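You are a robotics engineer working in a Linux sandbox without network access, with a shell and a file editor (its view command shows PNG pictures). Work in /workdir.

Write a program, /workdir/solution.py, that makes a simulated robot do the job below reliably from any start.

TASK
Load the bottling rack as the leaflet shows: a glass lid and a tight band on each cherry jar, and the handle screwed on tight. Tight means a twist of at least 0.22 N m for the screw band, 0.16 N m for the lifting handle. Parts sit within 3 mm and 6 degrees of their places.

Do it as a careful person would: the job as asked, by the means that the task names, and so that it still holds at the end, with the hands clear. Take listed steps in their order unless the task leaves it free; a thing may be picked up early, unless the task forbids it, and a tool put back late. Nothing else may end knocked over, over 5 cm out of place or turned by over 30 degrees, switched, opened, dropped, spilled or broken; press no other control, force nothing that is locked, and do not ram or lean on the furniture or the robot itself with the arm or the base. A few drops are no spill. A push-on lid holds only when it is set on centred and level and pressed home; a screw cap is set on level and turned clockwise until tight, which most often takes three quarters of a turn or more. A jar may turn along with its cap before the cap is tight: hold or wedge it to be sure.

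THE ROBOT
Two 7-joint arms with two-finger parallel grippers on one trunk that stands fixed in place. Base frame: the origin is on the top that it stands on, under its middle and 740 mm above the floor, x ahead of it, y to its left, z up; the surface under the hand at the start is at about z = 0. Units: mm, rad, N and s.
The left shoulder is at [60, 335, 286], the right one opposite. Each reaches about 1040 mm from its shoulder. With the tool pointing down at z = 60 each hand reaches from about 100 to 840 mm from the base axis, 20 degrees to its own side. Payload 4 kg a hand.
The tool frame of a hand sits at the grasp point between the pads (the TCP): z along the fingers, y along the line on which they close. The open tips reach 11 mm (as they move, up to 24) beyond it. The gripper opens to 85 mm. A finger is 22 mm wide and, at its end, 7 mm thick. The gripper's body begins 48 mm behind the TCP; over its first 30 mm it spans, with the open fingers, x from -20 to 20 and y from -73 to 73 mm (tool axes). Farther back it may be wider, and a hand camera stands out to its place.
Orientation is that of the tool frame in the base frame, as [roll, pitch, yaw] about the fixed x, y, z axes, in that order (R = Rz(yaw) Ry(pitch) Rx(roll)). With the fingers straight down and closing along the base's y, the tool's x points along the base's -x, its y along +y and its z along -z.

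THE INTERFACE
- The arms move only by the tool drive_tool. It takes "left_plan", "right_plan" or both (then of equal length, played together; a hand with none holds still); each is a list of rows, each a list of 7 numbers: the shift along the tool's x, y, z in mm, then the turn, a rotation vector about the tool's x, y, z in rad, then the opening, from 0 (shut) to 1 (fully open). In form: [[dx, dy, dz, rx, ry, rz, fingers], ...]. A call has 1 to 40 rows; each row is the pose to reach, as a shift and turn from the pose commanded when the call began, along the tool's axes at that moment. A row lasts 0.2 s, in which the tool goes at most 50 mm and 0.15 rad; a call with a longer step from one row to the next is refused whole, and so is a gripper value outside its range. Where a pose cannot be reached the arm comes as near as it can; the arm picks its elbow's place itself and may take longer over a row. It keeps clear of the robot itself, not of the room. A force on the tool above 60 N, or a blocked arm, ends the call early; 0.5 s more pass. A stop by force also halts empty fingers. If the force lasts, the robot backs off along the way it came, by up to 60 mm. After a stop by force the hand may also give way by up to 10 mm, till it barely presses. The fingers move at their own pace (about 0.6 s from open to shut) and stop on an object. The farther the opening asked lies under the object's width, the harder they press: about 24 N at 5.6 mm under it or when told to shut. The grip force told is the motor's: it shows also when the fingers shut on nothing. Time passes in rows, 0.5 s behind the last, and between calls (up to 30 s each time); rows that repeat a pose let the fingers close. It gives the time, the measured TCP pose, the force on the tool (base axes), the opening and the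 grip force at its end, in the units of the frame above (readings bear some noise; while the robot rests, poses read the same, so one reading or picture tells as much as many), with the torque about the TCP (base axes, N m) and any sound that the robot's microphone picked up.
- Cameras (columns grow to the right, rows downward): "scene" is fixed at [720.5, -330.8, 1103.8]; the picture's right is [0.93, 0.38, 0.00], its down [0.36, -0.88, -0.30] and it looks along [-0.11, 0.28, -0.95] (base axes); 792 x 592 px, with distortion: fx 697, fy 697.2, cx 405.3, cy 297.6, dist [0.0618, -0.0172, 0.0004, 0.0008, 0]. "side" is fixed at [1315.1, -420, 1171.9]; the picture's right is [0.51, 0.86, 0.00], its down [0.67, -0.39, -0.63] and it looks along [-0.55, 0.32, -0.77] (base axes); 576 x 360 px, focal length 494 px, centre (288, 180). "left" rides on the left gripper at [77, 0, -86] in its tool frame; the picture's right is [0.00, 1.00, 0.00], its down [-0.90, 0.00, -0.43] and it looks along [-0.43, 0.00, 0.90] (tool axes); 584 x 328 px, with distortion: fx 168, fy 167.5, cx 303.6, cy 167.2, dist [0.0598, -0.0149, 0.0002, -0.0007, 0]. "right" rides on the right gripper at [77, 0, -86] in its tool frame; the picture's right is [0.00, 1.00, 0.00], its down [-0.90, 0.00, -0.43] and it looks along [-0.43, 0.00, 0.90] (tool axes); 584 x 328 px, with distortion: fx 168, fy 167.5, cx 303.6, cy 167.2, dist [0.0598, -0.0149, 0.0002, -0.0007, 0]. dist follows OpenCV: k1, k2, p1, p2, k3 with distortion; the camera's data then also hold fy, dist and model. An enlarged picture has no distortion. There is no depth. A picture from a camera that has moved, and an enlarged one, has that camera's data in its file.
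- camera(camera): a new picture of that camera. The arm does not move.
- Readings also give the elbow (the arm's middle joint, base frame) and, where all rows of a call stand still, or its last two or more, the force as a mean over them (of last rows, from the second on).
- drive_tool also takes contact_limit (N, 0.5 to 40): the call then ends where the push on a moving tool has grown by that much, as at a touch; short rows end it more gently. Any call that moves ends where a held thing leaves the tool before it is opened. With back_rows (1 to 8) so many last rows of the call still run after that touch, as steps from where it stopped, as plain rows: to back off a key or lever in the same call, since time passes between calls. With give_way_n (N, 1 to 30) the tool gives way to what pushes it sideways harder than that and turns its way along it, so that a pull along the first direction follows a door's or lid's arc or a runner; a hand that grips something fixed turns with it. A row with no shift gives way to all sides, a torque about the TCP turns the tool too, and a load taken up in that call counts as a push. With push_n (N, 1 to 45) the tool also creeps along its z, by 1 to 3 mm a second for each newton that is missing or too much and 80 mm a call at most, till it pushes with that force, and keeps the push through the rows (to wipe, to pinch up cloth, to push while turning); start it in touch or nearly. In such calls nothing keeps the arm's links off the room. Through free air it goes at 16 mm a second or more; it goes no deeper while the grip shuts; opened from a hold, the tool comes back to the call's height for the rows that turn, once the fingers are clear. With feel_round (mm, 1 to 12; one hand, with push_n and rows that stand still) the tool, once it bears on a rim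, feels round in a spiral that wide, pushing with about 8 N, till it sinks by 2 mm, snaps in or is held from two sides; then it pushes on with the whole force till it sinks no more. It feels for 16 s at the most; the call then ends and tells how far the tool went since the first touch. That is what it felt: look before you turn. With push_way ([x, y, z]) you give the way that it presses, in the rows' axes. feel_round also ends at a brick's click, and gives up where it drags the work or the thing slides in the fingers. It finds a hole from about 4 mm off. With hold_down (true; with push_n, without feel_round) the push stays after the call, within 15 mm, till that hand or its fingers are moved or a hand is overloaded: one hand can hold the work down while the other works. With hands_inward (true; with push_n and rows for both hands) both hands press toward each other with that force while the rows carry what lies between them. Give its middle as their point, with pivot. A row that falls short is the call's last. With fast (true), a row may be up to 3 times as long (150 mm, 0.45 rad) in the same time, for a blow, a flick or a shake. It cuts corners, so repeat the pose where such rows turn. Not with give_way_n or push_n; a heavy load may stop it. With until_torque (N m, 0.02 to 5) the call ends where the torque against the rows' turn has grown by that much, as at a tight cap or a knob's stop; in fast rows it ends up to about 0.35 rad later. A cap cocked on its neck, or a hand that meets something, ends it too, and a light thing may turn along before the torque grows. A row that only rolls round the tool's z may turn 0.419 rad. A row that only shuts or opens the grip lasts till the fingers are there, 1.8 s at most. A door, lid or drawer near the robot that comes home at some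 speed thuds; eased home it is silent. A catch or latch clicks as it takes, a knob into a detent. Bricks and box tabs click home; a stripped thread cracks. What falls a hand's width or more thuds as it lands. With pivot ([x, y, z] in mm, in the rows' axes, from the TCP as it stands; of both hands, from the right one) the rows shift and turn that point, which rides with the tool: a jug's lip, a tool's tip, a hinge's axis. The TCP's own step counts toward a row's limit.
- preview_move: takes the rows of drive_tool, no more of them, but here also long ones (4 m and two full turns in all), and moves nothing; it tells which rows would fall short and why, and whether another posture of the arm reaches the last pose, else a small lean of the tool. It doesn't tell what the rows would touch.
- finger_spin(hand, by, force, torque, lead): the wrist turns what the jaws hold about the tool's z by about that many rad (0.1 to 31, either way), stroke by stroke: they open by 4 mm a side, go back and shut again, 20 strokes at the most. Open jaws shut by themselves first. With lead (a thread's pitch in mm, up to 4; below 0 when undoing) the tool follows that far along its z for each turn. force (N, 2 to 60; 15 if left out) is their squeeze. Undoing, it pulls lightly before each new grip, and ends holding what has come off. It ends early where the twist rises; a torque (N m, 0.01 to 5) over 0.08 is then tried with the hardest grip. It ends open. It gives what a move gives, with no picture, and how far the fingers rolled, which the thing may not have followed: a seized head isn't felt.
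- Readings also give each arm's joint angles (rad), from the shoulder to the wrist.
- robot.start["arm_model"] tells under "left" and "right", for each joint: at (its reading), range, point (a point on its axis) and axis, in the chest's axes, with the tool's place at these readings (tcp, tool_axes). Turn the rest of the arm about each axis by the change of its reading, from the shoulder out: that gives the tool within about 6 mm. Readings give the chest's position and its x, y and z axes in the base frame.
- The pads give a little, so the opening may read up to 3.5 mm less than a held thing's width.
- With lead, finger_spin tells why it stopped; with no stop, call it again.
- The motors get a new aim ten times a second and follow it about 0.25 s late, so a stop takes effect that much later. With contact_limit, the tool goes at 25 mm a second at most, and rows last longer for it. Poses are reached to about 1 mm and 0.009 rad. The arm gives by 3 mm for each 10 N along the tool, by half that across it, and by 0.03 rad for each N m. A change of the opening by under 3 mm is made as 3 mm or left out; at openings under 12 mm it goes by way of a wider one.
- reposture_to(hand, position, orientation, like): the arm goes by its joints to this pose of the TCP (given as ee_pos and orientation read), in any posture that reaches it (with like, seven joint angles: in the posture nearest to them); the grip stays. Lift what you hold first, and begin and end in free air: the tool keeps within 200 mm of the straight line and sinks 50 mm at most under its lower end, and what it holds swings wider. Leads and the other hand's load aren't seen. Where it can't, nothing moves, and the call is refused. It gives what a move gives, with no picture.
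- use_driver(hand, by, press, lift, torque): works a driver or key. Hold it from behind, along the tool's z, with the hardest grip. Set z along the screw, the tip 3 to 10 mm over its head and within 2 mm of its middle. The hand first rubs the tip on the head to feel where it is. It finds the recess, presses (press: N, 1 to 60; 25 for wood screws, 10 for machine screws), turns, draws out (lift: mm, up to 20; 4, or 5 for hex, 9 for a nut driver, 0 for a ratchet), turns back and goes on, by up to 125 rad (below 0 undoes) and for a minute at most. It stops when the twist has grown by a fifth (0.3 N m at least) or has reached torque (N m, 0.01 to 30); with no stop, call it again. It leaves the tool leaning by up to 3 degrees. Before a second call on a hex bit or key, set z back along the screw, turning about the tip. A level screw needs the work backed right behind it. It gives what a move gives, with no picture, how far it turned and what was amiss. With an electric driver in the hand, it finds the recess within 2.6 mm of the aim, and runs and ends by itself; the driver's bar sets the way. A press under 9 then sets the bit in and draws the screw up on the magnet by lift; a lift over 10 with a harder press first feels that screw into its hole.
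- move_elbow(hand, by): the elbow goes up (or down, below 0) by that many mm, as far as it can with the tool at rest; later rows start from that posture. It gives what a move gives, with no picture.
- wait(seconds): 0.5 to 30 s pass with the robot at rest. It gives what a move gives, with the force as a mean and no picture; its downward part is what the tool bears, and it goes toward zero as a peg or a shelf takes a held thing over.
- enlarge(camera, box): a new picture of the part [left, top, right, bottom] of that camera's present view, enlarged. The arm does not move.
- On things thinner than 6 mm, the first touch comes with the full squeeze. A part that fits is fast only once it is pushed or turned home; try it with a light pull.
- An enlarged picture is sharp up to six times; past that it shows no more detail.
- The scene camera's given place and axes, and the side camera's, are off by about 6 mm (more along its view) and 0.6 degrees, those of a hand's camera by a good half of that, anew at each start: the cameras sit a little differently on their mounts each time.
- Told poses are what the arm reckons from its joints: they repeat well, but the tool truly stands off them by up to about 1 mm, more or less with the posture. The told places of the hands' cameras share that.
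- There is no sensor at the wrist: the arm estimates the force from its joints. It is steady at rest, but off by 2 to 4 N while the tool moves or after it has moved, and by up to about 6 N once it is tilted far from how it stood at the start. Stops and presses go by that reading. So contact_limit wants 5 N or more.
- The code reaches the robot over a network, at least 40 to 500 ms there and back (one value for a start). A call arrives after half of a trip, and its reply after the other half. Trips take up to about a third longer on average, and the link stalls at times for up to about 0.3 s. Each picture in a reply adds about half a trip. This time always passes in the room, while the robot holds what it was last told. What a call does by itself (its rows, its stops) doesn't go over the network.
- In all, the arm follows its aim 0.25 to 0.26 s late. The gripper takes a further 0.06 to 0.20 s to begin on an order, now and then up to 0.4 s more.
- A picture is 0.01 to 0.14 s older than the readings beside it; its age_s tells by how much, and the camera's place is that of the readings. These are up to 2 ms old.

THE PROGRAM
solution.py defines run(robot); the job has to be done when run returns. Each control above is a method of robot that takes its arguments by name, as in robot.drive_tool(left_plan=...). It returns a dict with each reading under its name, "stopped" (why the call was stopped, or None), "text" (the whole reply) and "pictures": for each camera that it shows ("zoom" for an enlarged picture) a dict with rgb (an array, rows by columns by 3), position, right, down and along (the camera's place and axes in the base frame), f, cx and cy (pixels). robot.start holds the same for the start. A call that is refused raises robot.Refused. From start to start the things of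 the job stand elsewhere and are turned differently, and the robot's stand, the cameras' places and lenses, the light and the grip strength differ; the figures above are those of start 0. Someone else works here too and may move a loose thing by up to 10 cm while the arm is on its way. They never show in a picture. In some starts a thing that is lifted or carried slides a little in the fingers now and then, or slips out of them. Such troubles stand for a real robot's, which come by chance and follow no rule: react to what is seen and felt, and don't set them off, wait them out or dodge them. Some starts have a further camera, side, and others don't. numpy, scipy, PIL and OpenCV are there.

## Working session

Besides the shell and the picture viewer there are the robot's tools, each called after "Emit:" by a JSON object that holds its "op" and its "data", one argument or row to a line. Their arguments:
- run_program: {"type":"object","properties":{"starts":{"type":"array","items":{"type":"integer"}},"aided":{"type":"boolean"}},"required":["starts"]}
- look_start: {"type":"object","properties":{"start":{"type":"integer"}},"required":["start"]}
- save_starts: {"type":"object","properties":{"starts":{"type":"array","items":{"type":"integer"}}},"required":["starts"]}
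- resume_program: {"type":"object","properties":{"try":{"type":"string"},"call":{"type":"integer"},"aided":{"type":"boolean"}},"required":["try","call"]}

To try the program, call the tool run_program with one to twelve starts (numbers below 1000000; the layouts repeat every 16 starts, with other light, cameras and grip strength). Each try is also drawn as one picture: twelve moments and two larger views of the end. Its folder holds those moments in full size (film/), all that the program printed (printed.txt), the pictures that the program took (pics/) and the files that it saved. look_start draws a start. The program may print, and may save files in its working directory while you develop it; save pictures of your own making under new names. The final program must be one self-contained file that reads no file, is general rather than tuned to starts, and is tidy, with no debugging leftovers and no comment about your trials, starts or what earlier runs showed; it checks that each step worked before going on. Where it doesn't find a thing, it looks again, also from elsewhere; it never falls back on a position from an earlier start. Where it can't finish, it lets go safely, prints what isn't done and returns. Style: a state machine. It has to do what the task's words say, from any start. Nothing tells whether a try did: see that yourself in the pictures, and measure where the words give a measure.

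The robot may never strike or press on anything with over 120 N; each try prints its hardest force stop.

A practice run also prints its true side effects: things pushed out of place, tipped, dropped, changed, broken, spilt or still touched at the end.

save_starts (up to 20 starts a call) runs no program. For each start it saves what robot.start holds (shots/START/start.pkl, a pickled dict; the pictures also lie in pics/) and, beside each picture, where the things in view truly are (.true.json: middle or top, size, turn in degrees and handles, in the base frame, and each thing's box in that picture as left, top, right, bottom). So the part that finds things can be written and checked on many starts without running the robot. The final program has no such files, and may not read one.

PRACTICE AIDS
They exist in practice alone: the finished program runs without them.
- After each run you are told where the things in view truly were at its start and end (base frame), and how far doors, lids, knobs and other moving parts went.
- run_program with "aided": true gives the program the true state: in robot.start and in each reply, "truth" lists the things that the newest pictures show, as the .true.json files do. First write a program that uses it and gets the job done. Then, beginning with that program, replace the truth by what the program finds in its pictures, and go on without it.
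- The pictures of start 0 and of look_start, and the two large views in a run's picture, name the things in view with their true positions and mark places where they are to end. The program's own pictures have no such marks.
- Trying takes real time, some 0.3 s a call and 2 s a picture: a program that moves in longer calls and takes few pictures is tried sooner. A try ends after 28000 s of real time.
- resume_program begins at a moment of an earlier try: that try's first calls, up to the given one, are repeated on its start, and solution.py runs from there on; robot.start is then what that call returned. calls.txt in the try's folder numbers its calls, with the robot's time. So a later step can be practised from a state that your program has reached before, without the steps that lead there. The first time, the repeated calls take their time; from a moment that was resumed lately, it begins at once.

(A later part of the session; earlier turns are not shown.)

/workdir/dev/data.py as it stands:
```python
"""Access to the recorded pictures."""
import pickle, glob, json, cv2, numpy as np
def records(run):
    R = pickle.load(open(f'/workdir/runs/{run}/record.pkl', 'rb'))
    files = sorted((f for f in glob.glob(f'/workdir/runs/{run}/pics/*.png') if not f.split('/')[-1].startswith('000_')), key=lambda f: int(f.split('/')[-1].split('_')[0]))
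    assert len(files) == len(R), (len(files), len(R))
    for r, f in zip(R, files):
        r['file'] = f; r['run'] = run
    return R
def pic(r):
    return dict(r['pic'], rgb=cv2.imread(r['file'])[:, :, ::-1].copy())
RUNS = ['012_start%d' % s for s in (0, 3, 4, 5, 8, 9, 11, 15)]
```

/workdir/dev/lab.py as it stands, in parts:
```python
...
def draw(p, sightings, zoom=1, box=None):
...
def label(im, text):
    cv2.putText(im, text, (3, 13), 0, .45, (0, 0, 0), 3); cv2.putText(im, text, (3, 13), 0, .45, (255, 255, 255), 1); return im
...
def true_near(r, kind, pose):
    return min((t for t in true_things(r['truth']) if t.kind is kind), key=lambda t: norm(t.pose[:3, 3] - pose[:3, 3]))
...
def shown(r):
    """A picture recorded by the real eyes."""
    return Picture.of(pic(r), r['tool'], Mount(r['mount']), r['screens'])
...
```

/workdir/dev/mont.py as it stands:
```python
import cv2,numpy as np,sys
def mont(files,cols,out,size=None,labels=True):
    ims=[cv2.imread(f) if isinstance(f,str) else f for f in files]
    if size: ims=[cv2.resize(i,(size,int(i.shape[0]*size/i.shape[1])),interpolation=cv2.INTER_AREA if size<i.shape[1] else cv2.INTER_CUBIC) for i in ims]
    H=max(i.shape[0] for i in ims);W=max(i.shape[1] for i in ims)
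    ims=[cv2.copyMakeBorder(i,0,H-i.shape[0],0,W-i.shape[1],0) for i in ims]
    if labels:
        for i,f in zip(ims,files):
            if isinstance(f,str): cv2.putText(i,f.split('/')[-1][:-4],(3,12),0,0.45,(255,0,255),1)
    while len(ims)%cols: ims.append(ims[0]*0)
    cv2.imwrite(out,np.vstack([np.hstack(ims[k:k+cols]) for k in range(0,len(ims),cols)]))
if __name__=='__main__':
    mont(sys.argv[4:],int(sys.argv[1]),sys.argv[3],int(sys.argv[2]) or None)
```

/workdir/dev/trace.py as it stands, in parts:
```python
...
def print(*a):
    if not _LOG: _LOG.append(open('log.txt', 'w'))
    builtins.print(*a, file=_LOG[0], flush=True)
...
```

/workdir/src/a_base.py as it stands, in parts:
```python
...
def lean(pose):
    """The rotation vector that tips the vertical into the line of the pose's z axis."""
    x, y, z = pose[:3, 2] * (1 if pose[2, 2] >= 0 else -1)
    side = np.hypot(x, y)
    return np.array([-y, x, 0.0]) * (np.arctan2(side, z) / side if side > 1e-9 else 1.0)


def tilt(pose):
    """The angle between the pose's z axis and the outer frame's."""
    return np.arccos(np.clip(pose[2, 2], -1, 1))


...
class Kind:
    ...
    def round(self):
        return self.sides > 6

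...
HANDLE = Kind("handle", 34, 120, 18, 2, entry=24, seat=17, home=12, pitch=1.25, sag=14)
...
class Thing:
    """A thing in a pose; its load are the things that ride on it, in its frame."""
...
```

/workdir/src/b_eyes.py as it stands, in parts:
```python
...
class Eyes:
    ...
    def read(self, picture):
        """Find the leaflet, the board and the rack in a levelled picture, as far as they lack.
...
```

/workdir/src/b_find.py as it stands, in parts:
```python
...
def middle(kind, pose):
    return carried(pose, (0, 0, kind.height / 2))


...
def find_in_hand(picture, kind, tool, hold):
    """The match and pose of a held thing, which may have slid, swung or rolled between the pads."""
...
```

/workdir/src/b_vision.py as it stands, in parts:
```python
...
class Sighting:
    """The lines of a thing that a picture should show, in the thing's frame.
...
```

```bash
cd /workdir; cat src/e_job.py
```

```text
# ------------------------------------------------------------------------------- the job

class State(Enum):
    SURVEY = auto()
    SEARCH = auto()
    CHOOSE = auto()
    APPROACH = auto()
    GRASP = auto()
    CARRY = auto()
    SET_ASIDE = auto()
    SET_IN = auto()
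    SCREW = auto()
    RETAKE = auto()
    TIGHTEN = auto()
    LET_GO = auto()
    RECOVER = auto()
    FINISH = auto()


class Job:
    """The state machine: each state is a method that gives the next state."""
    LIMITS = {"steps": 450, "setbacks": 24, "dead ends": 3, "wide searches": 6, "retakes": 3}

    def __init__(self, robot):
        self.link = Link(robot)
        self.arms = [Arm(self.link, side) for side in ("right", "left")]
        self.world = World()
        self.planner = Planner(self.world, self.arms)
        self.eyes = Eyes(self.link, self.arms, self.world)
        self.plan = None
        self.at_work = False    # the hand is down at a thing
        self.holding = False    # and carries it
        self.in_doubt = False   # things may have moved since the last survey
        self.slack = None       # the place of a band or handle that is set on but not yet tight
        self.count = Counter()

    def run(self):
        state = State.SURVEY
        while state is not State.FINISH:
            try:
                state = getattr(self, state.name.lower())()
            except Setback as setback:
                print(f"{state.name.lower()}: {setback}")
                self.count["setbacks"] += 1
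                state = State.RECOVER
            self.count["steps"] += 1
            if any(self.count[name] > limit for name, limit in self.LIMITS.items()):
                state = State.FINISH
        self.finish()

    # Moves of an empty hand.

    def go(self, arm, goal, opening=None):
        """Take the empty hand to a pose."""
        path, _ = self.planner.travel(arm, arm.joints, goal, self.planner.terrain())
        if path is None:
            raise Setback(f"the {arm.side} arm has no way to its next pose")
        arm.move(path, opening=opening)

    def park(self, arm):
        """Take an empty hand aside and bring its arm into the rest posture."""
        if arm.resting:
            return
        pose, terrain = arm.pose, self.planner.terrain()
        inward = arm.shoulder[:2] + (pose[:2, 3] - arm.shoulder[:2]) * 400 / norm(
            pose[:2, 3] - arm.shoulder[:2])
        for goal in (arm.rest, upright((*inward, arm.rest[2, 3]), heading(pose)) @ FLIP):
            path, _ = self.planner.travel(arm, arm.joints, goal, terrain)
            if path and arm.can_follow(path):
                arm.move(path, opening=FULL_OPENING)
                break
        else:
            arm.move([shift(z=max(0, arm.rest[2, 3] - pose[2, 3])) @ pose])
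        arm.come_to_rest()

    def take_turn(self, arm):
        """Clear the table for one arm."""
        for other in self.arms:
            if other is not arm or arm.cramped:
                self.park(other)

    def views(self, arm, point, stations):
        """Take the hand in turn to those stations round a point that it can reach.

        A station is a heading from the arm's own, a height and a level offset in tool axes."""
        bearing = np.arctan2(*(point[:2] - arm.shoulder[:2])[::-1])
        for angle, height, *offset in stations:
            path = self.planner.way_to_view(
                arm, upright((*point[:2], height), bearing + angle) @ FLIP @ shift(*offset))
            if path:
                arm.move(path, opening=FULL_OPENING)
                yield

    def scans(self):
        """Wide pictures from the hands: first from where they rest, then from over the table."""
        self.count["wide searches"] += 1
        for arm in self.arms:
            if arm.resting:
                yield self.eyes.scan(arm)
        for arm, distance in itertools.product(self.arms, (300, 600)):
            self.take_turn(arm)
            for _ in self.views(arm, np.array([distance, arm.shoulder[1] / 3, 0]), [(0, 330)]):
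                yield self.eyes.scan(arm)

    def calibrate(self, arm):
        """Find how the hand's camera sits, from views of the rack all round."""
        stations = (-1.9, 130, -25, 35), (0, 230, -25), (0, 120, -25), (1.9, 130, -25, -35)
        self.eyes.calibrate(arm, self.views(arm, self.world.rack.pose[:3, 3], stations))

    def examine(self, kind, point):
        """Look closely for a part near a point, with the arm that gets there best."""
        height = max(point[2], Terrain(self.world.fitted()).height(point, 30)) + kind.height + 45
        over = shift(*point[:2], height) @ FLIP
        stations = (-1.1, height), (1.1, height), (0, height), (0, height + 40, 0, 70)
        for arm in sorted(self.arms, key=lambda arm: arm.strain(over) + arm.resting):
            if arm.strain(over) < np.inf:
                self.take_turn(arm)
                if not self.eyes.cameras[arm].calibrated:
                    self.calibrate(arm)
                if self.eyes.examine(arm, kind, point, self.views(arm, point, stations)):
                    return

    # Moves of the working hand.

    def grips(self):
        """Whether the fingers stand as wide as they should on the thing."""
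        plan, width = self.plan, self.plan.arm.width
        return width > 4 and abs(width - plan.width + 0.5) < (9 if plan.place is None else 3.5)

    def check_hold(self):
        if not self.grips():
            raise Setback(f"the {self.plan.kind.name} is not in the fingers as it was taken")

    def close_in(self):
        """Feel forward to the grasp and shut the fingers."""
        plan, arm = self.plan, self.plan.arm
        for _ in range(2):
            left = arm.feel_to(plan.grasp, 9)
            if left < 2:
                arm.grip(0)
                return self.check_hold()
        raise Setback(f"the fingers met something {left:.0f} mm before the grasp")

    def lower(self, beyond):
        """Lower the held thing till it bears; gives how high it then stands over its goal."""
        plan = self.plan
        for limit in (8, 8, 12):
            proud = plan.arm.feel_to(shift(z=-beyond) @ plan.release, limit) - beyond
            if proud < 2:
                break
        return proud

    def aim(self):
        """Look how the part sits in the hand and where its seat is, and hover over that."""
        plan, arm, kind = self.plan, self.plan.arm, self.plan.kind
        for _ in range(3):
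            hold = self.eyes.look_in_hand(arm, kind, plan.hold)
            if hold is None:
                raise Setback(f"the {kind.name} doesn't sit in the fingers as it should")
            held = Thing(kind, arm.pose @ inv(hold))
            plan.hold = hold
            plan.goal = turned_like(kind, self.eyes.look_at_seat(arm, held, plan.place), held.pose)
            error = inv(arm.pose) @ plan.hover
            arm.move([plan.hover], step=15)
            self.check_hold()
            if norm(error[:3, 3]) < 5 and tilt(error) < 0.06:
                return

    def regrip(self, depth):
        """Open, roll back as far as the wrist goes and take the part again, so far down."""
        plan, arm, kind = self.plan, self.plan.arm, self.plan.kind
        arm.grip(FULL_OPENING if kind is HANDLE else plan.width + PLAY)
        centred = plan.goal @ shift(z=-depth) @ plain_hold(kind, heading(inv(plan.goal) @ arm.pose))
        arm.move([centred])
        back = arm.room_to_roll(-1)
        if kind is HANDLE:
            back -= back % np.pi
        if back:
            arm.roll(-back)
        arm.move([centred @ turn(z=-back)])
        arm.grip(0)
        self.check_hold()

    def twist_band(self):
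        """Turn a band on with the wrist's own strokes; gives whether it came tight."""
        arm = self.plan.arm
        for _ in range(3):
            reply = self.link.call("finger_spin", hand=arm.side, by=5.0, force=30, torque=0.33,
                                   lead=1.5)
            arm.opening = min(arm.width / FULL_OPENING, 1.0)
            if "rose to the torque" in (reply["stopped"] or ""):
                return True
        return False

    def twist_handle(self):
        """Turn the handle on slowly up to its stop; gives whether it came tight."""
        arm = self.plan.arm
        for _ in range(20):
            if arm.room_to_roll(1) < 1.2:
                self.regrip(HANDLE.seat - HANDLE.home)
            idle = arm.twist
            _, stopped = arm.roll(min(arm.room_to_roll(1) - 0.3, 2), HANDLE.pitch, rate=0.07,
                                  until_torque=0.4)
            for _ in range(5 if stopped else 0):
                if arm.twist - idle > 0.5 and arm.twist > 0.45:
                    return True
                arm.roll(0.03)
        return False

    def free_hand(self):
        """Lower what the working hand holds till it bears, open and draw back."""
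        plan, holding, self.holding = self.plan, self.holding, False
        if not self.at_work:
            return
        arm = plan.arm
        if holding and arm.width > 4:
            arm.feel_to(shift(z=-130) @ arm.pose, 8)
        if arm.width < plan.width + PLAY - 2:
            arm.grip(plan.width + PLAY)
        self.at_work = False
        arm.move([plan.drawn_back(arm.pose)], step=25)

    # The states.

    def survey(self):
        """With both arms aside, find everything on the table."""
        for arm in self.arms:
            if self.world.rack is None and arm.pose[2, 3] < arm.rest[2, 3] - 40:
                arm.move([shift(z=arm.rest[2, 3] - arm.pose[2, 3]) @ arm.pose])
            self.park(arm)
        self.eyes.survey()
        self.in_doubt = False
        return State.CHOOSE if self.eyes.sees_all else State.SEARCH

    def search(self):
        """Look with the hands for what lacks; a part counts once it is seen from close by."""
        eyes, world = self.eyes, self.world
        scans, pictures = self.scans(), [eyes.overview]
        while not (eyes.rack_seen and world.leaflet) and (picture := next(scans, None)):
            pictures.append(picture)
        if not eyes.rack_seen:
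            self.count["dead ends"] += 1
            raise Setback("the rack is not in sight")
        for picture in itertools.chain(pictures, scans):
            for kind in filter(world.missing, PARTS):
                for point in eyes.clues(picture, kind):
                    if world.missing(kind):
                        self.examine(kind, point)
            if not world.lacks_parts:
                break
        eyes.end_search()
        return State.CHOOSE

    def choose(self):
        """Plan the next move that the leaflet asks for."""
        world, planner, kind = self.world, self.planner, self.world.next_kind()
        self.plan = None
        if self.in_doubt:
            return State.SURVEY
        if self.slack is not None:
            return State.RETAKE
        if kind is None:
            return State.FINISH
        for arm in self.arms:
            if arm.cramped:
                self.park(arm)
        if not any(world.stacks) and not world.is_flat(world.rack.pose):
            self.plan = planner.staging(world.rack)
        for thing in planner.candidates(kind):
            self.plan = self.plan or planner.fitting(thing) or planner.staging(thing)
        if self.plan:
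            return State.APPROACH
        if not all(arm.resting for arm in self.arms):
            for arm in self.arms:
                self.park(arm)
            return State.CHOOSE
        self.count["dead ends"] += 1
        for thing in planner.candidates(kind):
            self.eyes.lose(thing)
        raise Setback(f"no {kind.name} is in sight and in reach")

    def approach(self):
        """Go before the thing and look where exactly it is."""
        plan, arm, planner = self.plan, self.plan.arm, self.planner
        if not planner.has_the_table(arm):
            self.take_turn(arm)
            return State.CHOOSE
        if not self.eyes.cameras[arm].calibrated:
            self.calibrate(arm)
            return State.CHOOSE
        self.go(arm, plan.drawn_back(plan.grasp), opening=plan.width + PLAY)
        planned, was_flat = plan.grasp, tilt(plan.thing.pose) <= FLAT
        self.eyes.look_at(arm, plan.thing, 16)
        change = inv(planned) @ plan.grasp
        if (norm(change[:3, 3]) > 20 or tilt(change) > 0.2
                or was_flat != (tilt(plan.thing.pose) <= FLAT)
                or planner.hand_cost(plan, plan.grasp, planner.terrain(plan.thing)) == np.inf):
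            return State.CHOOSE
        return State.GRASP

    def grasp(self):
        """Go close, look once more and take the thing."""
        plan, arm = self.plan, self.plan.arm
        self.at_work = True
        arm.move([plan.drawn_back(plan.grasp, 8)], step=25)
        planned = plan.grasp
        self.eyes.look_at(arm, plan.thing, 4)
        if tilt(inv(planned) @ plan.grasp) > 0.3:
            raise Setback(f"the {plan.kind.name} doesn't lie as it seemed to")
        self.close_in()
        self.holding = True
        return State.CARRY

    def carry(self):
        """Lift the thing and take it over its goal."""
        plan, arm = self.plan, self.plan.arm
        path = self.planner.carry(plan, arm.joints, self.planner.terrain(plan.thing))
        if path is None:
            raise Setback(f"there is no way to carry the {plan.kind.name}")
        for leg in (path[:1], path[1:]):
            arm.move(leg, step=30)
            self.check_hold()
        return State.SET_ASIDE if plan.place is None else State.SET_IN

    def set_aside(self):
        """Lower the thing on its free spot."""
        plan, arm, planner = self.plan, self.plan.arm, self.planner
        hold = None if plan.kind is RACK else self.eyes.look_in_hand(arm, plan.kind, plan.hold)
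        if hold is not None:
            seen = replace(plan, hold=hold)
            if planner.hand_cost(seen, seen.release, planner.terrain(plan.thing)) < np.inf:
                plan.hold = hold
                arm.move([plan.arrival], step=15)
        self.lower(4 + plan.kind.sag)
        return State.LET_GO

    def set_in(self):
        """Lower the part into its seat, and make sure by feel that it went in."""
        plan, arm, kind = self.plan, self.plan.arm, self.plan.kind
        for _ in range(3):
            self.aim()
            proud = self.lower(5)
            self.check_hold()
            if -3.5 < proud < 2.5:
                self.holding = False
                self.world.loose.remove(plan.thing)
                self.world.stacks[plan.place].append(kind)
                return State.SCREW if kind.pitch else State.LET_GO
            print(f"the {kind.name} stands {proud:+.0f} mm from its seat")
            arm.move([plan.hover], step=15)
        raise Setback(f"the {kind.name} doesn't go into its seat")

    def screw(self):
        """Turn a band or the handle clockwise down its thread, stroke by stroke."""
        plan, arm, kind = self.plan, self.plan.arm, self.plan.kind
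        self.slack, hold = plan.place, inv(plan.goal) @ arm.pose
        arm.move([plan.goal @ shift(z=-kind.pitch * angle / TAU) @ turn(z=-angle) @ hold
                  for angle in np.linspace(0, FIRST_TURN, 8)[1:]])
        turned, free_run = FIRST_TURN, (kind.seat - kind.home) / kind.pitch * TAU - 0.7
        while turned < free_run:
            self.regrip(kind.pitch * turned / TAU)
            stroke = min(arm.room_to_roll(1), free_run - turned + 0.01)
            if stroke < 0.01:
                raise Setback("the wrist has no room to turn")
            turned += arm.roll(stroke, kind.pitch)[0]
        return State.TIGHTEN

    def retake(self):
        """Take hold again of a band or the handle that has not come tight."""
        world, place = self.world, self.slack
        kind = world.stacks[place][-1]
        thing = Thing(kind, world.seat(place, (kind.seat + kind.home) / 2))
        self.count["retakes"] += 1
        for _ in range(2):
            plan = self.plan = self.planner.retaking(thing, place)
            if plan is None:
                raise Setback(f"the {kind.name} can't be reached again")
            self.take_turn(plan.arm)
            self.go(plan.arm, plan.drawn_back(plan.grasp), opening=plan.width + PLAY)
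            seen = self.eyes.seated(plan.arm, kind, place, play=10)
            if seen is None:
                self.slack = None
                self.eyes.lose_top(place)
                raise Setback(f"the {kind.name} is not on its thread")
            thing.pose = thing.pose @ turn(z=heading(turned_like(kind, seen, thing.pose))
                                           - heading(thing.pose))
        plan.goal, self.at_work = world.seat(place, kind.seat), True
        plan.arm.move([plan.drawn_back(plan.grasp, 8)], step=25)
        self.close_in()
        return State.TIGHTEN

    def tighten(self):
        """Turn on till the twist has risen well over what counts as tight."""
        kind = self.plan.kind
        if not (self.twist_band() if kind is BAND else self.twist_handle()):
            raise Setback(f"the {kind.name} doesn't come tight")
        self.slack = None
        return State.LET_GO

    def let_go(self):
        """Open, draw back and look whether the thing stands as it should."""
        plan, arm, kind = self.plan, self.plan.arm, self.plan.kind
        pose = plan.thing.pose = arm.pose @ inv(plan.hold)
        self.holding = False
        self.free_hand()
        if plan.place is None:
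            if tilt(plan.goal) < ON_ITS_SIDE - 0.1:
                point = middle(kind, pose)
                plan.thing.pose = upright((*point[:2], self.world.ground(point)), heading(pose))
            self.eyes.look_at(arm, plan.thing, 24)
            if kind is RACK:
                self.calibrate(arm)
        elif self.eyes.seated(arm, kind, plan.place) is None:
            if not kind.pitch:
                self.eyes.lose_top(plan.place)
                raise Setback(f"the {kind.name} doesn't sit in its place")
            print(f"the {kind.name} at place {plan.place + 1} is tight, but may sit askew")
        return State.CHOOSE

    def recover(self):
        """Take back what is held, free the hand and look at everything anew."""
        plan, self.in_doubt = self.plan, True
        if plan is None:
            return State.SURVEY
        if self.holding:
            plan.arm.grip(0)
        if self.holding and plan.arm.width > 4 and plan.place is not None:
            if not self.grips():
                plan.hold = shift(z=plan.kind.sag) @ plan.hold
            plan.goal, plan.place = plan.thing.pose, None
            return State.CARRY
        if self.at_work:
            self.planner.failed.append(plan.grasp)
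        if self.holding:
            point = middle(plan.kind, plan.arm.pose @ inv(plan.hold))
            level = self.planner.terrain(plan.thing).height(point, 0)
            plan.thing.pose = upright((*point[:2], level), heading(plan.thing.pose))
        self.eyes.lose(plan.thing)
        self.free_hand()
        self.plan = None
        return State.SURVEY

    def finish(self):
        """Leave the hands empty and clear, and tell how far the job got."""
        for step in (self.free_hand, *(partial(self.park, arm) for arm in self.arms)):
            try:
                step()
            except Setback as setback:
                print(f"finish: {setback}")
        fitted = Counter(kind for stack in self.world.stacks for kind in stack)
        lacking = [f"{kind.count - fitted[kind]} x {kind.name} not fitted" for kind in PARTS
                   if fitted[kind] < kind.count]
        if self.slack is not None:
            lacking.append(f"the {self.world.stacks[self.slack][-1].name} is not tight")
        print("Not done: " + "; ".join(lacking) if lacking else "The rack is loaded.")


def run(robot):
    Job(robot).run()
```

```bash
cd /workdir; cat dev/lab.py dev/truth_things.py dev/record.py; ls /tmp/h_*
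```

```text
"""Loads the program's parts and the recorded data, for experiments."""
import sys, time, pickle; sys.path.insert(0, '/workdir/dev')
import os
for _f in ('src/a_base.py', 'src/c_motion.py', 'src/b_vision.py', 'src/b_find.py', 'src/b_eyes.py'):
    if os.path.exists('/workdir/' + _f): exec(compile(open('/workdir/' + _f).read(), _f, 'exec'))
_t = open('/workdir/dev/truth_eyes.py').read(); exec(_t[:_t.index('class Eyes')])
from data import *
from mont import mont
np.set_printoptions(suppress=True, linewidth=200, precision=2)
def start_truth(run):
    s = int(run.split('start')[1]) % 16
    import json
    t = json.load(open(f'/workdir/shots/{s}/pics/000_scene.true.json'))
    return true_things(t if isinstance(t, list) else t['things'])
def draw(p, sightings, zoom=1, box=None):
    im = cv2.resize(p.rgb[:, :, ::-1].clip(0, 255).astype(np.uint8), None, fx=zoom, fy=zoom, interpolation=cv2.INTER_CUBIC)
    allp = []
    for s in sightings:
        if not len(s.lines): continue
        px, w = p.lines(carried(s.thing.pose, s.lines)); c = s.misfit(1.0)[1]; allp.append(px)
        for u, k in zip(px, c):
            cv2.circle(im, (int(((u.real + .5) * zoom - .5) * 16), int(((u.imag + .5) * zoom - .5) * 16)), 14, (0, 255, 0) if k > .4 else (255, 0, 255), -1, cv2.LINE_AA, 4)
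    if box and allp:
        a = np.concatenate(allp) * zoom; c = complex(a.real.min() + a.real.max(), a.imag.min() + a.imag.max()) / 2; h = max(np.ptp(a.real), np.ptp(a.imag)) * .65
        M = np.array([[box / 2 / h, 0, box / 2 - c.real * box / 2 / h], [0, box / 2 / h, box / 2 - c.imag * box / 2 / h]])
        im = cv2.warpAffine(im, M, (box, box))
    return im
def label(im, text):
    cv2.putText(im, text, (3, 13), 0, .45, (0, 0, 0), 3); cv2.putText(im, text, (3, 13), 0, .45, (255, 255, 255), 1); return im
def twist(P): return np.r_[P[:3, 3], np.degrees(rotation_vector(P))]
KINDS = {k.name: k for k in (JAR, LID, BAND, HANDLE, RACK)}
def screens(tool, width): return [planes(carried(tool, corners(*b)), 1.0) for b in hand_boxes(width)[:6]]
def true_near(r, kind, pose):
    return min((t for t in true_things(r['truth']) if t.kind is kind), key=lambda t: norm(t.pose[:3, 3] - pose[:3, 3]))
def close_looks(kind, tags=('look', 'held', 'placed'), runs=RUNS, fallen=False):
    cal = pickle.load(open('/tmp/cal.pkl', 'rb'))
    for run in runs:
        start_truth(run)
        for i, r in enumerate(records(run)):
            if r['tag'] in tags and r.get('kind') == kind.name and (run.endswith('11') and i > 17) == fallen:
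                g = r['guess'] if 'guess' in r else [t for t in true_things(r['truth']) if t.kind is RACK][0].pose @ shift(*PLACES[r['place']], kind.home)
                t = true_near(r, kind, g)
                if kind in (LID, BAND): t.pose = t.pose @ turn(z=heading(g) - heading(t.pose))
                yield r, Picture.of(pic(r), r['tool'], Mount(cal[run, r['cam']][0]), screens(r['tool'], r['width'])), t

def fitted_true(r):
    T = true_things(r['truth']); rack = [t for t in T if t.kind is RACK][0]
    return [Thing(KINDS[k], rack.pose @ shift(*PLACES[i], KINDS[k].home)) for i, st in enumerate(r['stacks']) for k in st]
def true_world(run):
    w = World()
    for t in start_truth(run):
        if t.kind in (BOARD, LEAFLET, RACK): setattr(w, t.kind.name, t)
    return w
def error(kind, true, pose):
    d = middle(kind, pose) - middle(kind, true); h = 0 if kind in (LID, BAND) else np.degrees(wrapped(heading(pose) - heading(true), TAU / kind.sides))
    return np.r_[d, np.degrees(tilt(inv(true) @ pose)), h]
import json
def shot(s, cam='scene'):
    """An undistorted start picture with the true things of that start."""
    st = pickle.load(open(f'/workdir/shots/{s}/start.pkl', 'rb')); d = st['pictures'].get(cam)
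    th = {}
    for c in st['pictures']:
        for t in json.load(open(f'/workdir/shots/{s}/pics/000_{c}.true.json'))['things']: th[(t['name'], tuple(t['centre']))] = t
    return st, (undist(d) if d else None), true_things(list(th.values()))
def undist(d):
    rgb = d['rgb']
    if 'dist' in d: rgb = cv2.undistort(rgb, np.array([[d['f'], 0, d['cx'] - .5], [0, d['f'], d['cy'] - .5], [0, 0, 1]]), np.array(d['dist']))
    return dict(d, rgb=rgb)

def told(data):
    axes = np.column_stack([data[axis] for axis in ("right", "down", "along")])
    return shift(*data["position"]) @ turn(*rotation_vector(axes))
def scene_pic(d): return Picture.of(d, shift(), Mount(told(d)), [])
def panorama(run, which=0):
    R = records(run); k = [i for i, r in enumerate(R) if r['tag'] == 'survey'][which]
    return Picture.levelled([scene_pic(undist(pic(r))) for r in R[k:k + 7]], 2 / 3), R[k]
def show(im, path='/tmp/m.png'): cv2.imwrite(path, im[..., ::-1].clip(0, 255).astype(np.uint8) if im.ndim == 3 else (im / im.max() * 255).clip(0, 255).astype(np.uint8))
def arm_screens(st):
    import types
    L = Link(types.SimpleNamespace(start=st))
    return [planes(s) for h in ('left', 'right') for s in Arm(L, h).solids()]
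def shown(r):
    """A picture recorded by the real eyes."""
    return Picture.of(pic(r), r['tool'], Mount(r['mount']), r['screens'])
def believed(r):
    w = World(stacks=[[KINDS[k] for k in s] for s in r['stacks']])
    for n, p in r['world']:
        if n in ('board', 'leaflet', 'rack'): setattr(w, n, Thing({'board': BOARD, 'leaflet': LEAFLET, 'rack': RACK}[n], p))
        elif n in KINDS: w.loose.append(Thing(KINDS[n], p))
    return w
def overviews(run):
    R = [r for r in records(run) if r['tag'] in ('survey', 'search')]
    for k in range(0, len(R) - 8, 9): yield Picture.levelled([shown(r) for r in R[k:k + 9]], 2 / 3), R[k]
def bare_eyes(w):
    e = Eyes.__new__(Eyes); e.world, e.finder, e.rack_seen = w, Finder(w), False; return e

# ---- development only: eyes that read the truth, and record the pictures that real eyes would take
import pickle, builtins, time as _time
NAMES = {'cherry jar': JAR, 'glass seal lid': LID, 'screw band': BAND, 'lifting handle': HANDLE,
         'bottling rack': RACK, 'bottling board': BOARD, 'bottling rack leaflet': LEAFLET}
RECORD = []


def true_things(truth):
    out = []
    board = [t for t in truth if t['name'] == 'bottling board']
    if board:
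        true_things.board = upright((*board[0]['centre'][:2], 0), np.radians(board[0]['yaw']))
    B = true_things.board
    for t in truth:
        kind = NAMES.get(t['name'])
        if kind is None: continue
        c = np.array(t['centre'], float)
        if 'pose' in t:
            out.append(Thing(kind, t['pose'].copy())); continue
        if kind in (BOARD, LEAFLET):
            out.append(Thing(kind, upright((c[0], c[1], 0), np.radians(t['yaw'])))); continue
        l = carried(inv(B), c)[:2]; k = np.argmax(np.abs(l) - BOARD_HALF)
        o = B[:3, k] * np.sign(l[k]); ax = np.cross(UP, o) * np.radians(t['tilt'] if t['tilt'] > 1 else 0)
        R = turn(*ax); yaw = np.radians(t['yaw'])
        xs = [(R @ turn(z=a))[:2, 0] for a in yaw + np.linspace(-.3, .3, 61)]
        a = yaw + np.linspace(-.3, .3, 61)[np.argmin([abs(wrapped(np.arctan2(x[1], x[0]) - yaw)) for x in xs])]
        if kind in (LID, BAND): a = heading(B)
        P = shift(*c) @ R @ turn(z=a) @ shift(z=-kind.height / 2)
        if t['tilt'] <= 1:
            for z in (0, 10):
                if abs(P[2, 3] - z) < 1.1: P[2, 3] = z
        out.append(Thing(kind, P))
    return out



# ---- development only: records pictures and compares what is found with the truth
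import pickle
_REC = []; _CTX = {}
def _truth(link):
    try: return true_things(link.readings['truth']) if 'truth' in link.readings else None
    except Exception: return None
def _err(link, kind, pose):
    T = _truth(link); T = [t for t in T or [] if t.kind is kind]
    if not T or pose is None: return ''
    t = min(T, key=lambda t: norm(middle(kind, t.pose) - middle(kind, pose)))
    h = 0 if kind.round or tilt(t.pose) > .7 else np.degrees(wrapped(heading(pose) - heading(t.pose), TAU / max(kind.sides, 2)))
    return 'err %s tilt %.0f/%.0f yaw %.1f' % ((middle(kind, pose) - middle(kind, t.pose)).round(1), np.degrees(tilt(pose)), np.degrees(tilt(t.pose)), h)
_enl = Camera.enlarged
def _enlarged(self, centre, share):
    p = _enl(self, centre, share); w = _CTX['eyes'].world; d = self.link.readings['pictures']['zoom']
    _REC.append(dict(_CTX['meta'], cam=self.name, t=self.link.readings['t'], truth=self.link.readings.get('truth'), pic={k: v for k, v in d.items() if k != 'rgb'}, tool=self.carrier,
                     width=self.arm.width if self.arm else None, mount=self.mount.pose, screens=p.screens, stacks=[[k.name for k in s] for s in w.stacks],
                     joints={a.side: a.joints for a in self.arms}, world=[(t.kind.name, t.pose.copy()) for t in [w.board, w.leaflet, w.rack] + w.loose if t]))
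    pickle.dump(_REC, open('record.pkl', 'wb')); return p
Camera.enlarged = _enlarged
_SC = []; _PO = []
def _scored(owner, name):
    f = getattr(owner, name) if owner else globals()[name]
    def g(*a, **k):
        r = f(*a, **k); _SC.append('%.2f' % r[0]); _PO[:] = [r[1]]; return r
    setattr(owner, name, g) if owner else globals().__setitem__(name, g)
_scored(Finder, 'near'); _scored(Finder, 'seated'); _scored(Finder, 'fallen'); _scored(None, 'find_in_hand'); _scored(None, 'fitted')
def _watched(name, tag, meta, report):
    f = getattr(Eyes, name)
    def g(self, *a, **k):
        _CTX.update(eyes=self, meta=dict(meta(self, *a), tag=tag)); _SC.clear(); _PO[:] = [None]; n = len(_REC)
        try: r = f(self, *a, **k)
        except Setback: print('    ~', tag, '#%d' % n, 'FAILED', _SC[-2:]); raise
        print('    ~', tag, '#%d' % n, report(self, self.scene.link, r, *a)); return r
    setattr(Eyes, name, g)
def _world(e, L, r, *a):
    w = e.world; T = _truth(L); s = 'stacks %s loose %s' % ([len(x) for x in w.stacks], ' '.join(t.kind.name[0] + ('%.0f' % np.degrees(tilt(t.pose)) if tilt(t.pose) > FLAT else '') for t in w.loose))
    if w.rack: s += ' rack %s %.0f' % (w.rack.pose[:3, 3].round(1), np.degrees(heading(w.rack.pose)))
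    if w.board: s += ' board %s' % w.board.pose[:2, 3].round(1)
    return s + (' NO LEAFLET' if not w.leaflet else '')
_watched('survey', 'survey', lambda e: {}, _world)
_watched('scan', 'search', lambda e, arm: {}, _world)
_watched('end_search', 'end', lambda e: {}, _world)
_watched('examine', 'examine', lambda e, arm, kind, point, v: dict(kind=kind.name, centre=point), lambda e, L, r, arm, kind, point, v: '%s at %s: %s %s missing %d' % (kind.name, point.round(), _SC[-1:], _err(L, kind, _PO[0]), e.world.missing(kind)))
_watched('calibrate', 'calib', lambda e, arm, v: {}, lambda e, L, r, arm, v: _err(L, RACK, e.world.rack.pose) + ' ' + _world(e, L, r))
_watched('look_at', 'look', lambda e, arm, t, reach: dict(kind=t.kind.name, guess=t.pose.copy(), reach=reach), lambda e, L, r, arm, t, reach: '%s %s moved %.1f tilt %.0f %s' % (t.kind.name, _SC[-1], norm(t.pose[:3, 3] - _CTX['meta']['guess'][:3, 3]), np.degrees(tilt(t.pose)), _err(L, t.kind, t.pose)))
_watched('look_in_hand', 'held', lambda e, arm, k, hold: dict(kind=k.name, guess=arm.pose @ inv(hold)), lambda e, L, r, arm, k, hold: '%s FAILED' % _SC[-1] if r is None else '%s slid %s %.0f %s' % (_SC[-1], ((arm.pose @ inv(r) - arm.pose @ inv(hold))[:3, 3]).round(1), np.degrees(tilt(r @ inv(hold))), _err(L, k, arm.pose @ inv(r))))
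_watched('look_at_seat', 'seat', lambda e, arm, held, place: dict(kind=held.kind.name, place=place, guess=held.pose), lambda e, L, r, arm, held, place: '%s jar %s %s' % (_SC, (inv(e.world.seat(place, 0)) @ r)[:2, 3].round(1), _err(L, JAR, r @ shift(z=JAR.home - held.kind.seat)) if held.kind.round else _err(L, RACK, e.world.rack.pose)))
_watched('seated', 'placed', lambda e, arm, kind, place: dict(kind=kind.name, place=place), lambda e, L, r, arm, kind, place: '%s %s %s' % (r is not None, _SC[-1], _err(L, kind, _PO[0])))
_lower = Job.lower
def _lowered(self, beyond):
    r = _lower(self, beyond); print('    ~ proud %.1f' % r); return r
Job.lower = _lowered
/tmp/h_48_107.png
/tmp/h_48_109.png
/tmp/h_67_133.png
/tmp/h_67_135.png
```

```bash
cd /workdir; cat > /tmp/g6.py <<'E'
exec(open('/workdir/dev/lab.py').read())
import glob
ims=[]
for s in (48,67):
    run=[d.split('/')[-1] for d in glob.glob(f'/workdir/runs/023_start{s}')][0]
    for i,r in [(i,r) for i,r in enumerate(records(run)) if r['tag']=='held' and r['kind']=='handle']:
        p=shown(r); t=true_near(r,HANDLE,r['guess']); t0=time.time()
        sc,q=find_in_hand(p,HANDLE,r['tool'],inv(r['guess'])@r['tool'])
        raw=[x for x in r['truth'] if x['name']=='lifting handle']
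        e=middle(HANDLE,q)-middle(HANDLE,t.pose)
        print(run,i,'%.2f'%sc,'mid err (tool axes)',(r['tool'][:3,:3].T@e).round(1),'tilt %.1f/%.1f'%(np.degrees(tilt(q)),np.degrees(tilt(t.pose))),'rel tool',np.degrees(r['tool'][:3,:3].T@lean(q)).round(1),'w',r['width'],'%.1fs'%(time.time()-t0),flush=True)
        ims.append(label(cv2.resize(draw(p,[Sighting(p,Thing(HANDLE,q))],1),(584,328)),f'{run} {i}'))
print(raw)
while len(ims)%3: ims.append(ims[0]*0)
cv2.imwrite('/tmp/m.png',np.vstack([np.hstack(ims[k:k+3]) for k in range(0,min(len(ims),9),3)]))
E
OMP_NUM_THREADS=1 python3 /tmp/g6.py
```

```text
Traceback (most recent call last):
  File "/tmp/g6.py", line 5, in <module>
    run=[d.split('/')[-1] for d in glob.glob(f'/workdir/runs/023_start{s}')][0]
        ~~~~~~~~~~~~~~~~~~~~~~~~~~~~~~~~~~~~~~~~~~~~~~~~~~~~~~~~~~~~~~~~~~~~^^^
IndexError: list index out of range
```

```bash
cd /workdir; ls runs | tail -32; sed -i 's#runs/023_start{s}#runs/0*_start{s}#' /tmp/g6.py; OMP_NUM_THREADS=1 python3 /tmp/g6.py
```

```text
020_start35
020_start37
020_start41
020_start43
020_start46
020_start47
021_start48
021_start50
021_start52
021_start53
021_start54
021_start55
021_start56
021_start61
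022_start51
022_start53
022_start54
022_start55
022_start57
022_start63
023_start122
023_start64
023_start65
023_start66
023_start67
023_start69
023_start71
023_start72
023_start75
023_start76
023_start77
023_start78
021_start48 107 0.41 mid err (tool axes) [-2.2 -0.4  1.3] tilt 3.7/4.0 rel tool [-3.1 -2.1  0. ] w 17.7 1.1s
021_start48 109 0.45 mid err (tool axes) [-0.3  0.9 -0.5] tilt 4.4/4.0 rel tool [-4.4 -0.4  0. ] w 17.7 1.2s
021_start48 111 0.44 mid err (tool axes) [-0.1  0.1 -0.8] tilt 2.1/2.0 rel tool [-1.4 -1.5 -0. ] w 17.7 1.1s
023_start67 133 0.36 mid err (tool axes) [-3.   3.4  1. ] tilt 2.8/7.0 rel tool [ 2.1 -1.8 -0. ] w 17.5 1.1s
023_start67 135 0.39 mid err (tool axes) [-1.7  8.1  0.7] tilt 2.6/7.0 rel tool [-2.6 -0.1 -0.1] w 17.5 1.1s
023_start67 137 0.41 mid err (tool axes) [-3.1  0.4  1.2] tilt 6.2/7.0 rel tool [ 6.  -1.4  0.1] w 17.5 1.1s
023_start67 139 0.38 mid err (tool axes) [-1.6  6.7  0.5] tilt 1.7/7.0 rel tool [-1.6 -0.4 -0. ] w 17.5 1.1s
023_start67 141 0.39 mid err (tool axes) [ 0.4  5.7 -0.6] tilt 0.8/7.0 rel tool [0.8 0.3 0. ] w 17.5 1.1s
023_start67 157 0.34 mid err (tool axes) [0.1 5.9 0. ] tilt 1.3/7.0 rel tool [-1.  -0.9 -0. ] w 17.5 1.2s
023_start67 159 0.39 mid err (tool axes) [-0.9  6.6  0.1] tilt 1.2/7.0 rel tool [-1.2  0.1 -0. ] w 17.5 1.1s
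023_start67 161 0.39 mid err (tool axes) [-2.1  7.3  1. ] tilt 0.6/8.0 rel tool [-0.2 -0.5  0. ] w 17.5 1.1s
023_start67 163 0.36 mid err (tool axes) [-2.3  7.1  0.4] tilt 0.2/9.0 rel tool [-0.2  0.1 -0. ] w 17.5 1.2s
023_start67 165 0.37 mid err (tool axes) [-1.5  8.3  0.7] tilt 0.8/9.0 rel tool [-0.   0.8 -0. ] w 17.5 1.2s
023_start67 191 0.61 mid err (tool axes) [-3.   0.  -3.3] tilt 2.5/3.0 rel tool [ 0.  -2.5  0.1] w 8.0 1.4s
[{'name': 'lifting handle', 'centre': [555.0, 78.0, 93.0], 'size': [68.0, 18.0, 120.0], 'yaw': 53.0, 'tilt': 3, 'foot_top_z': [32.0, 153.0]}]
```

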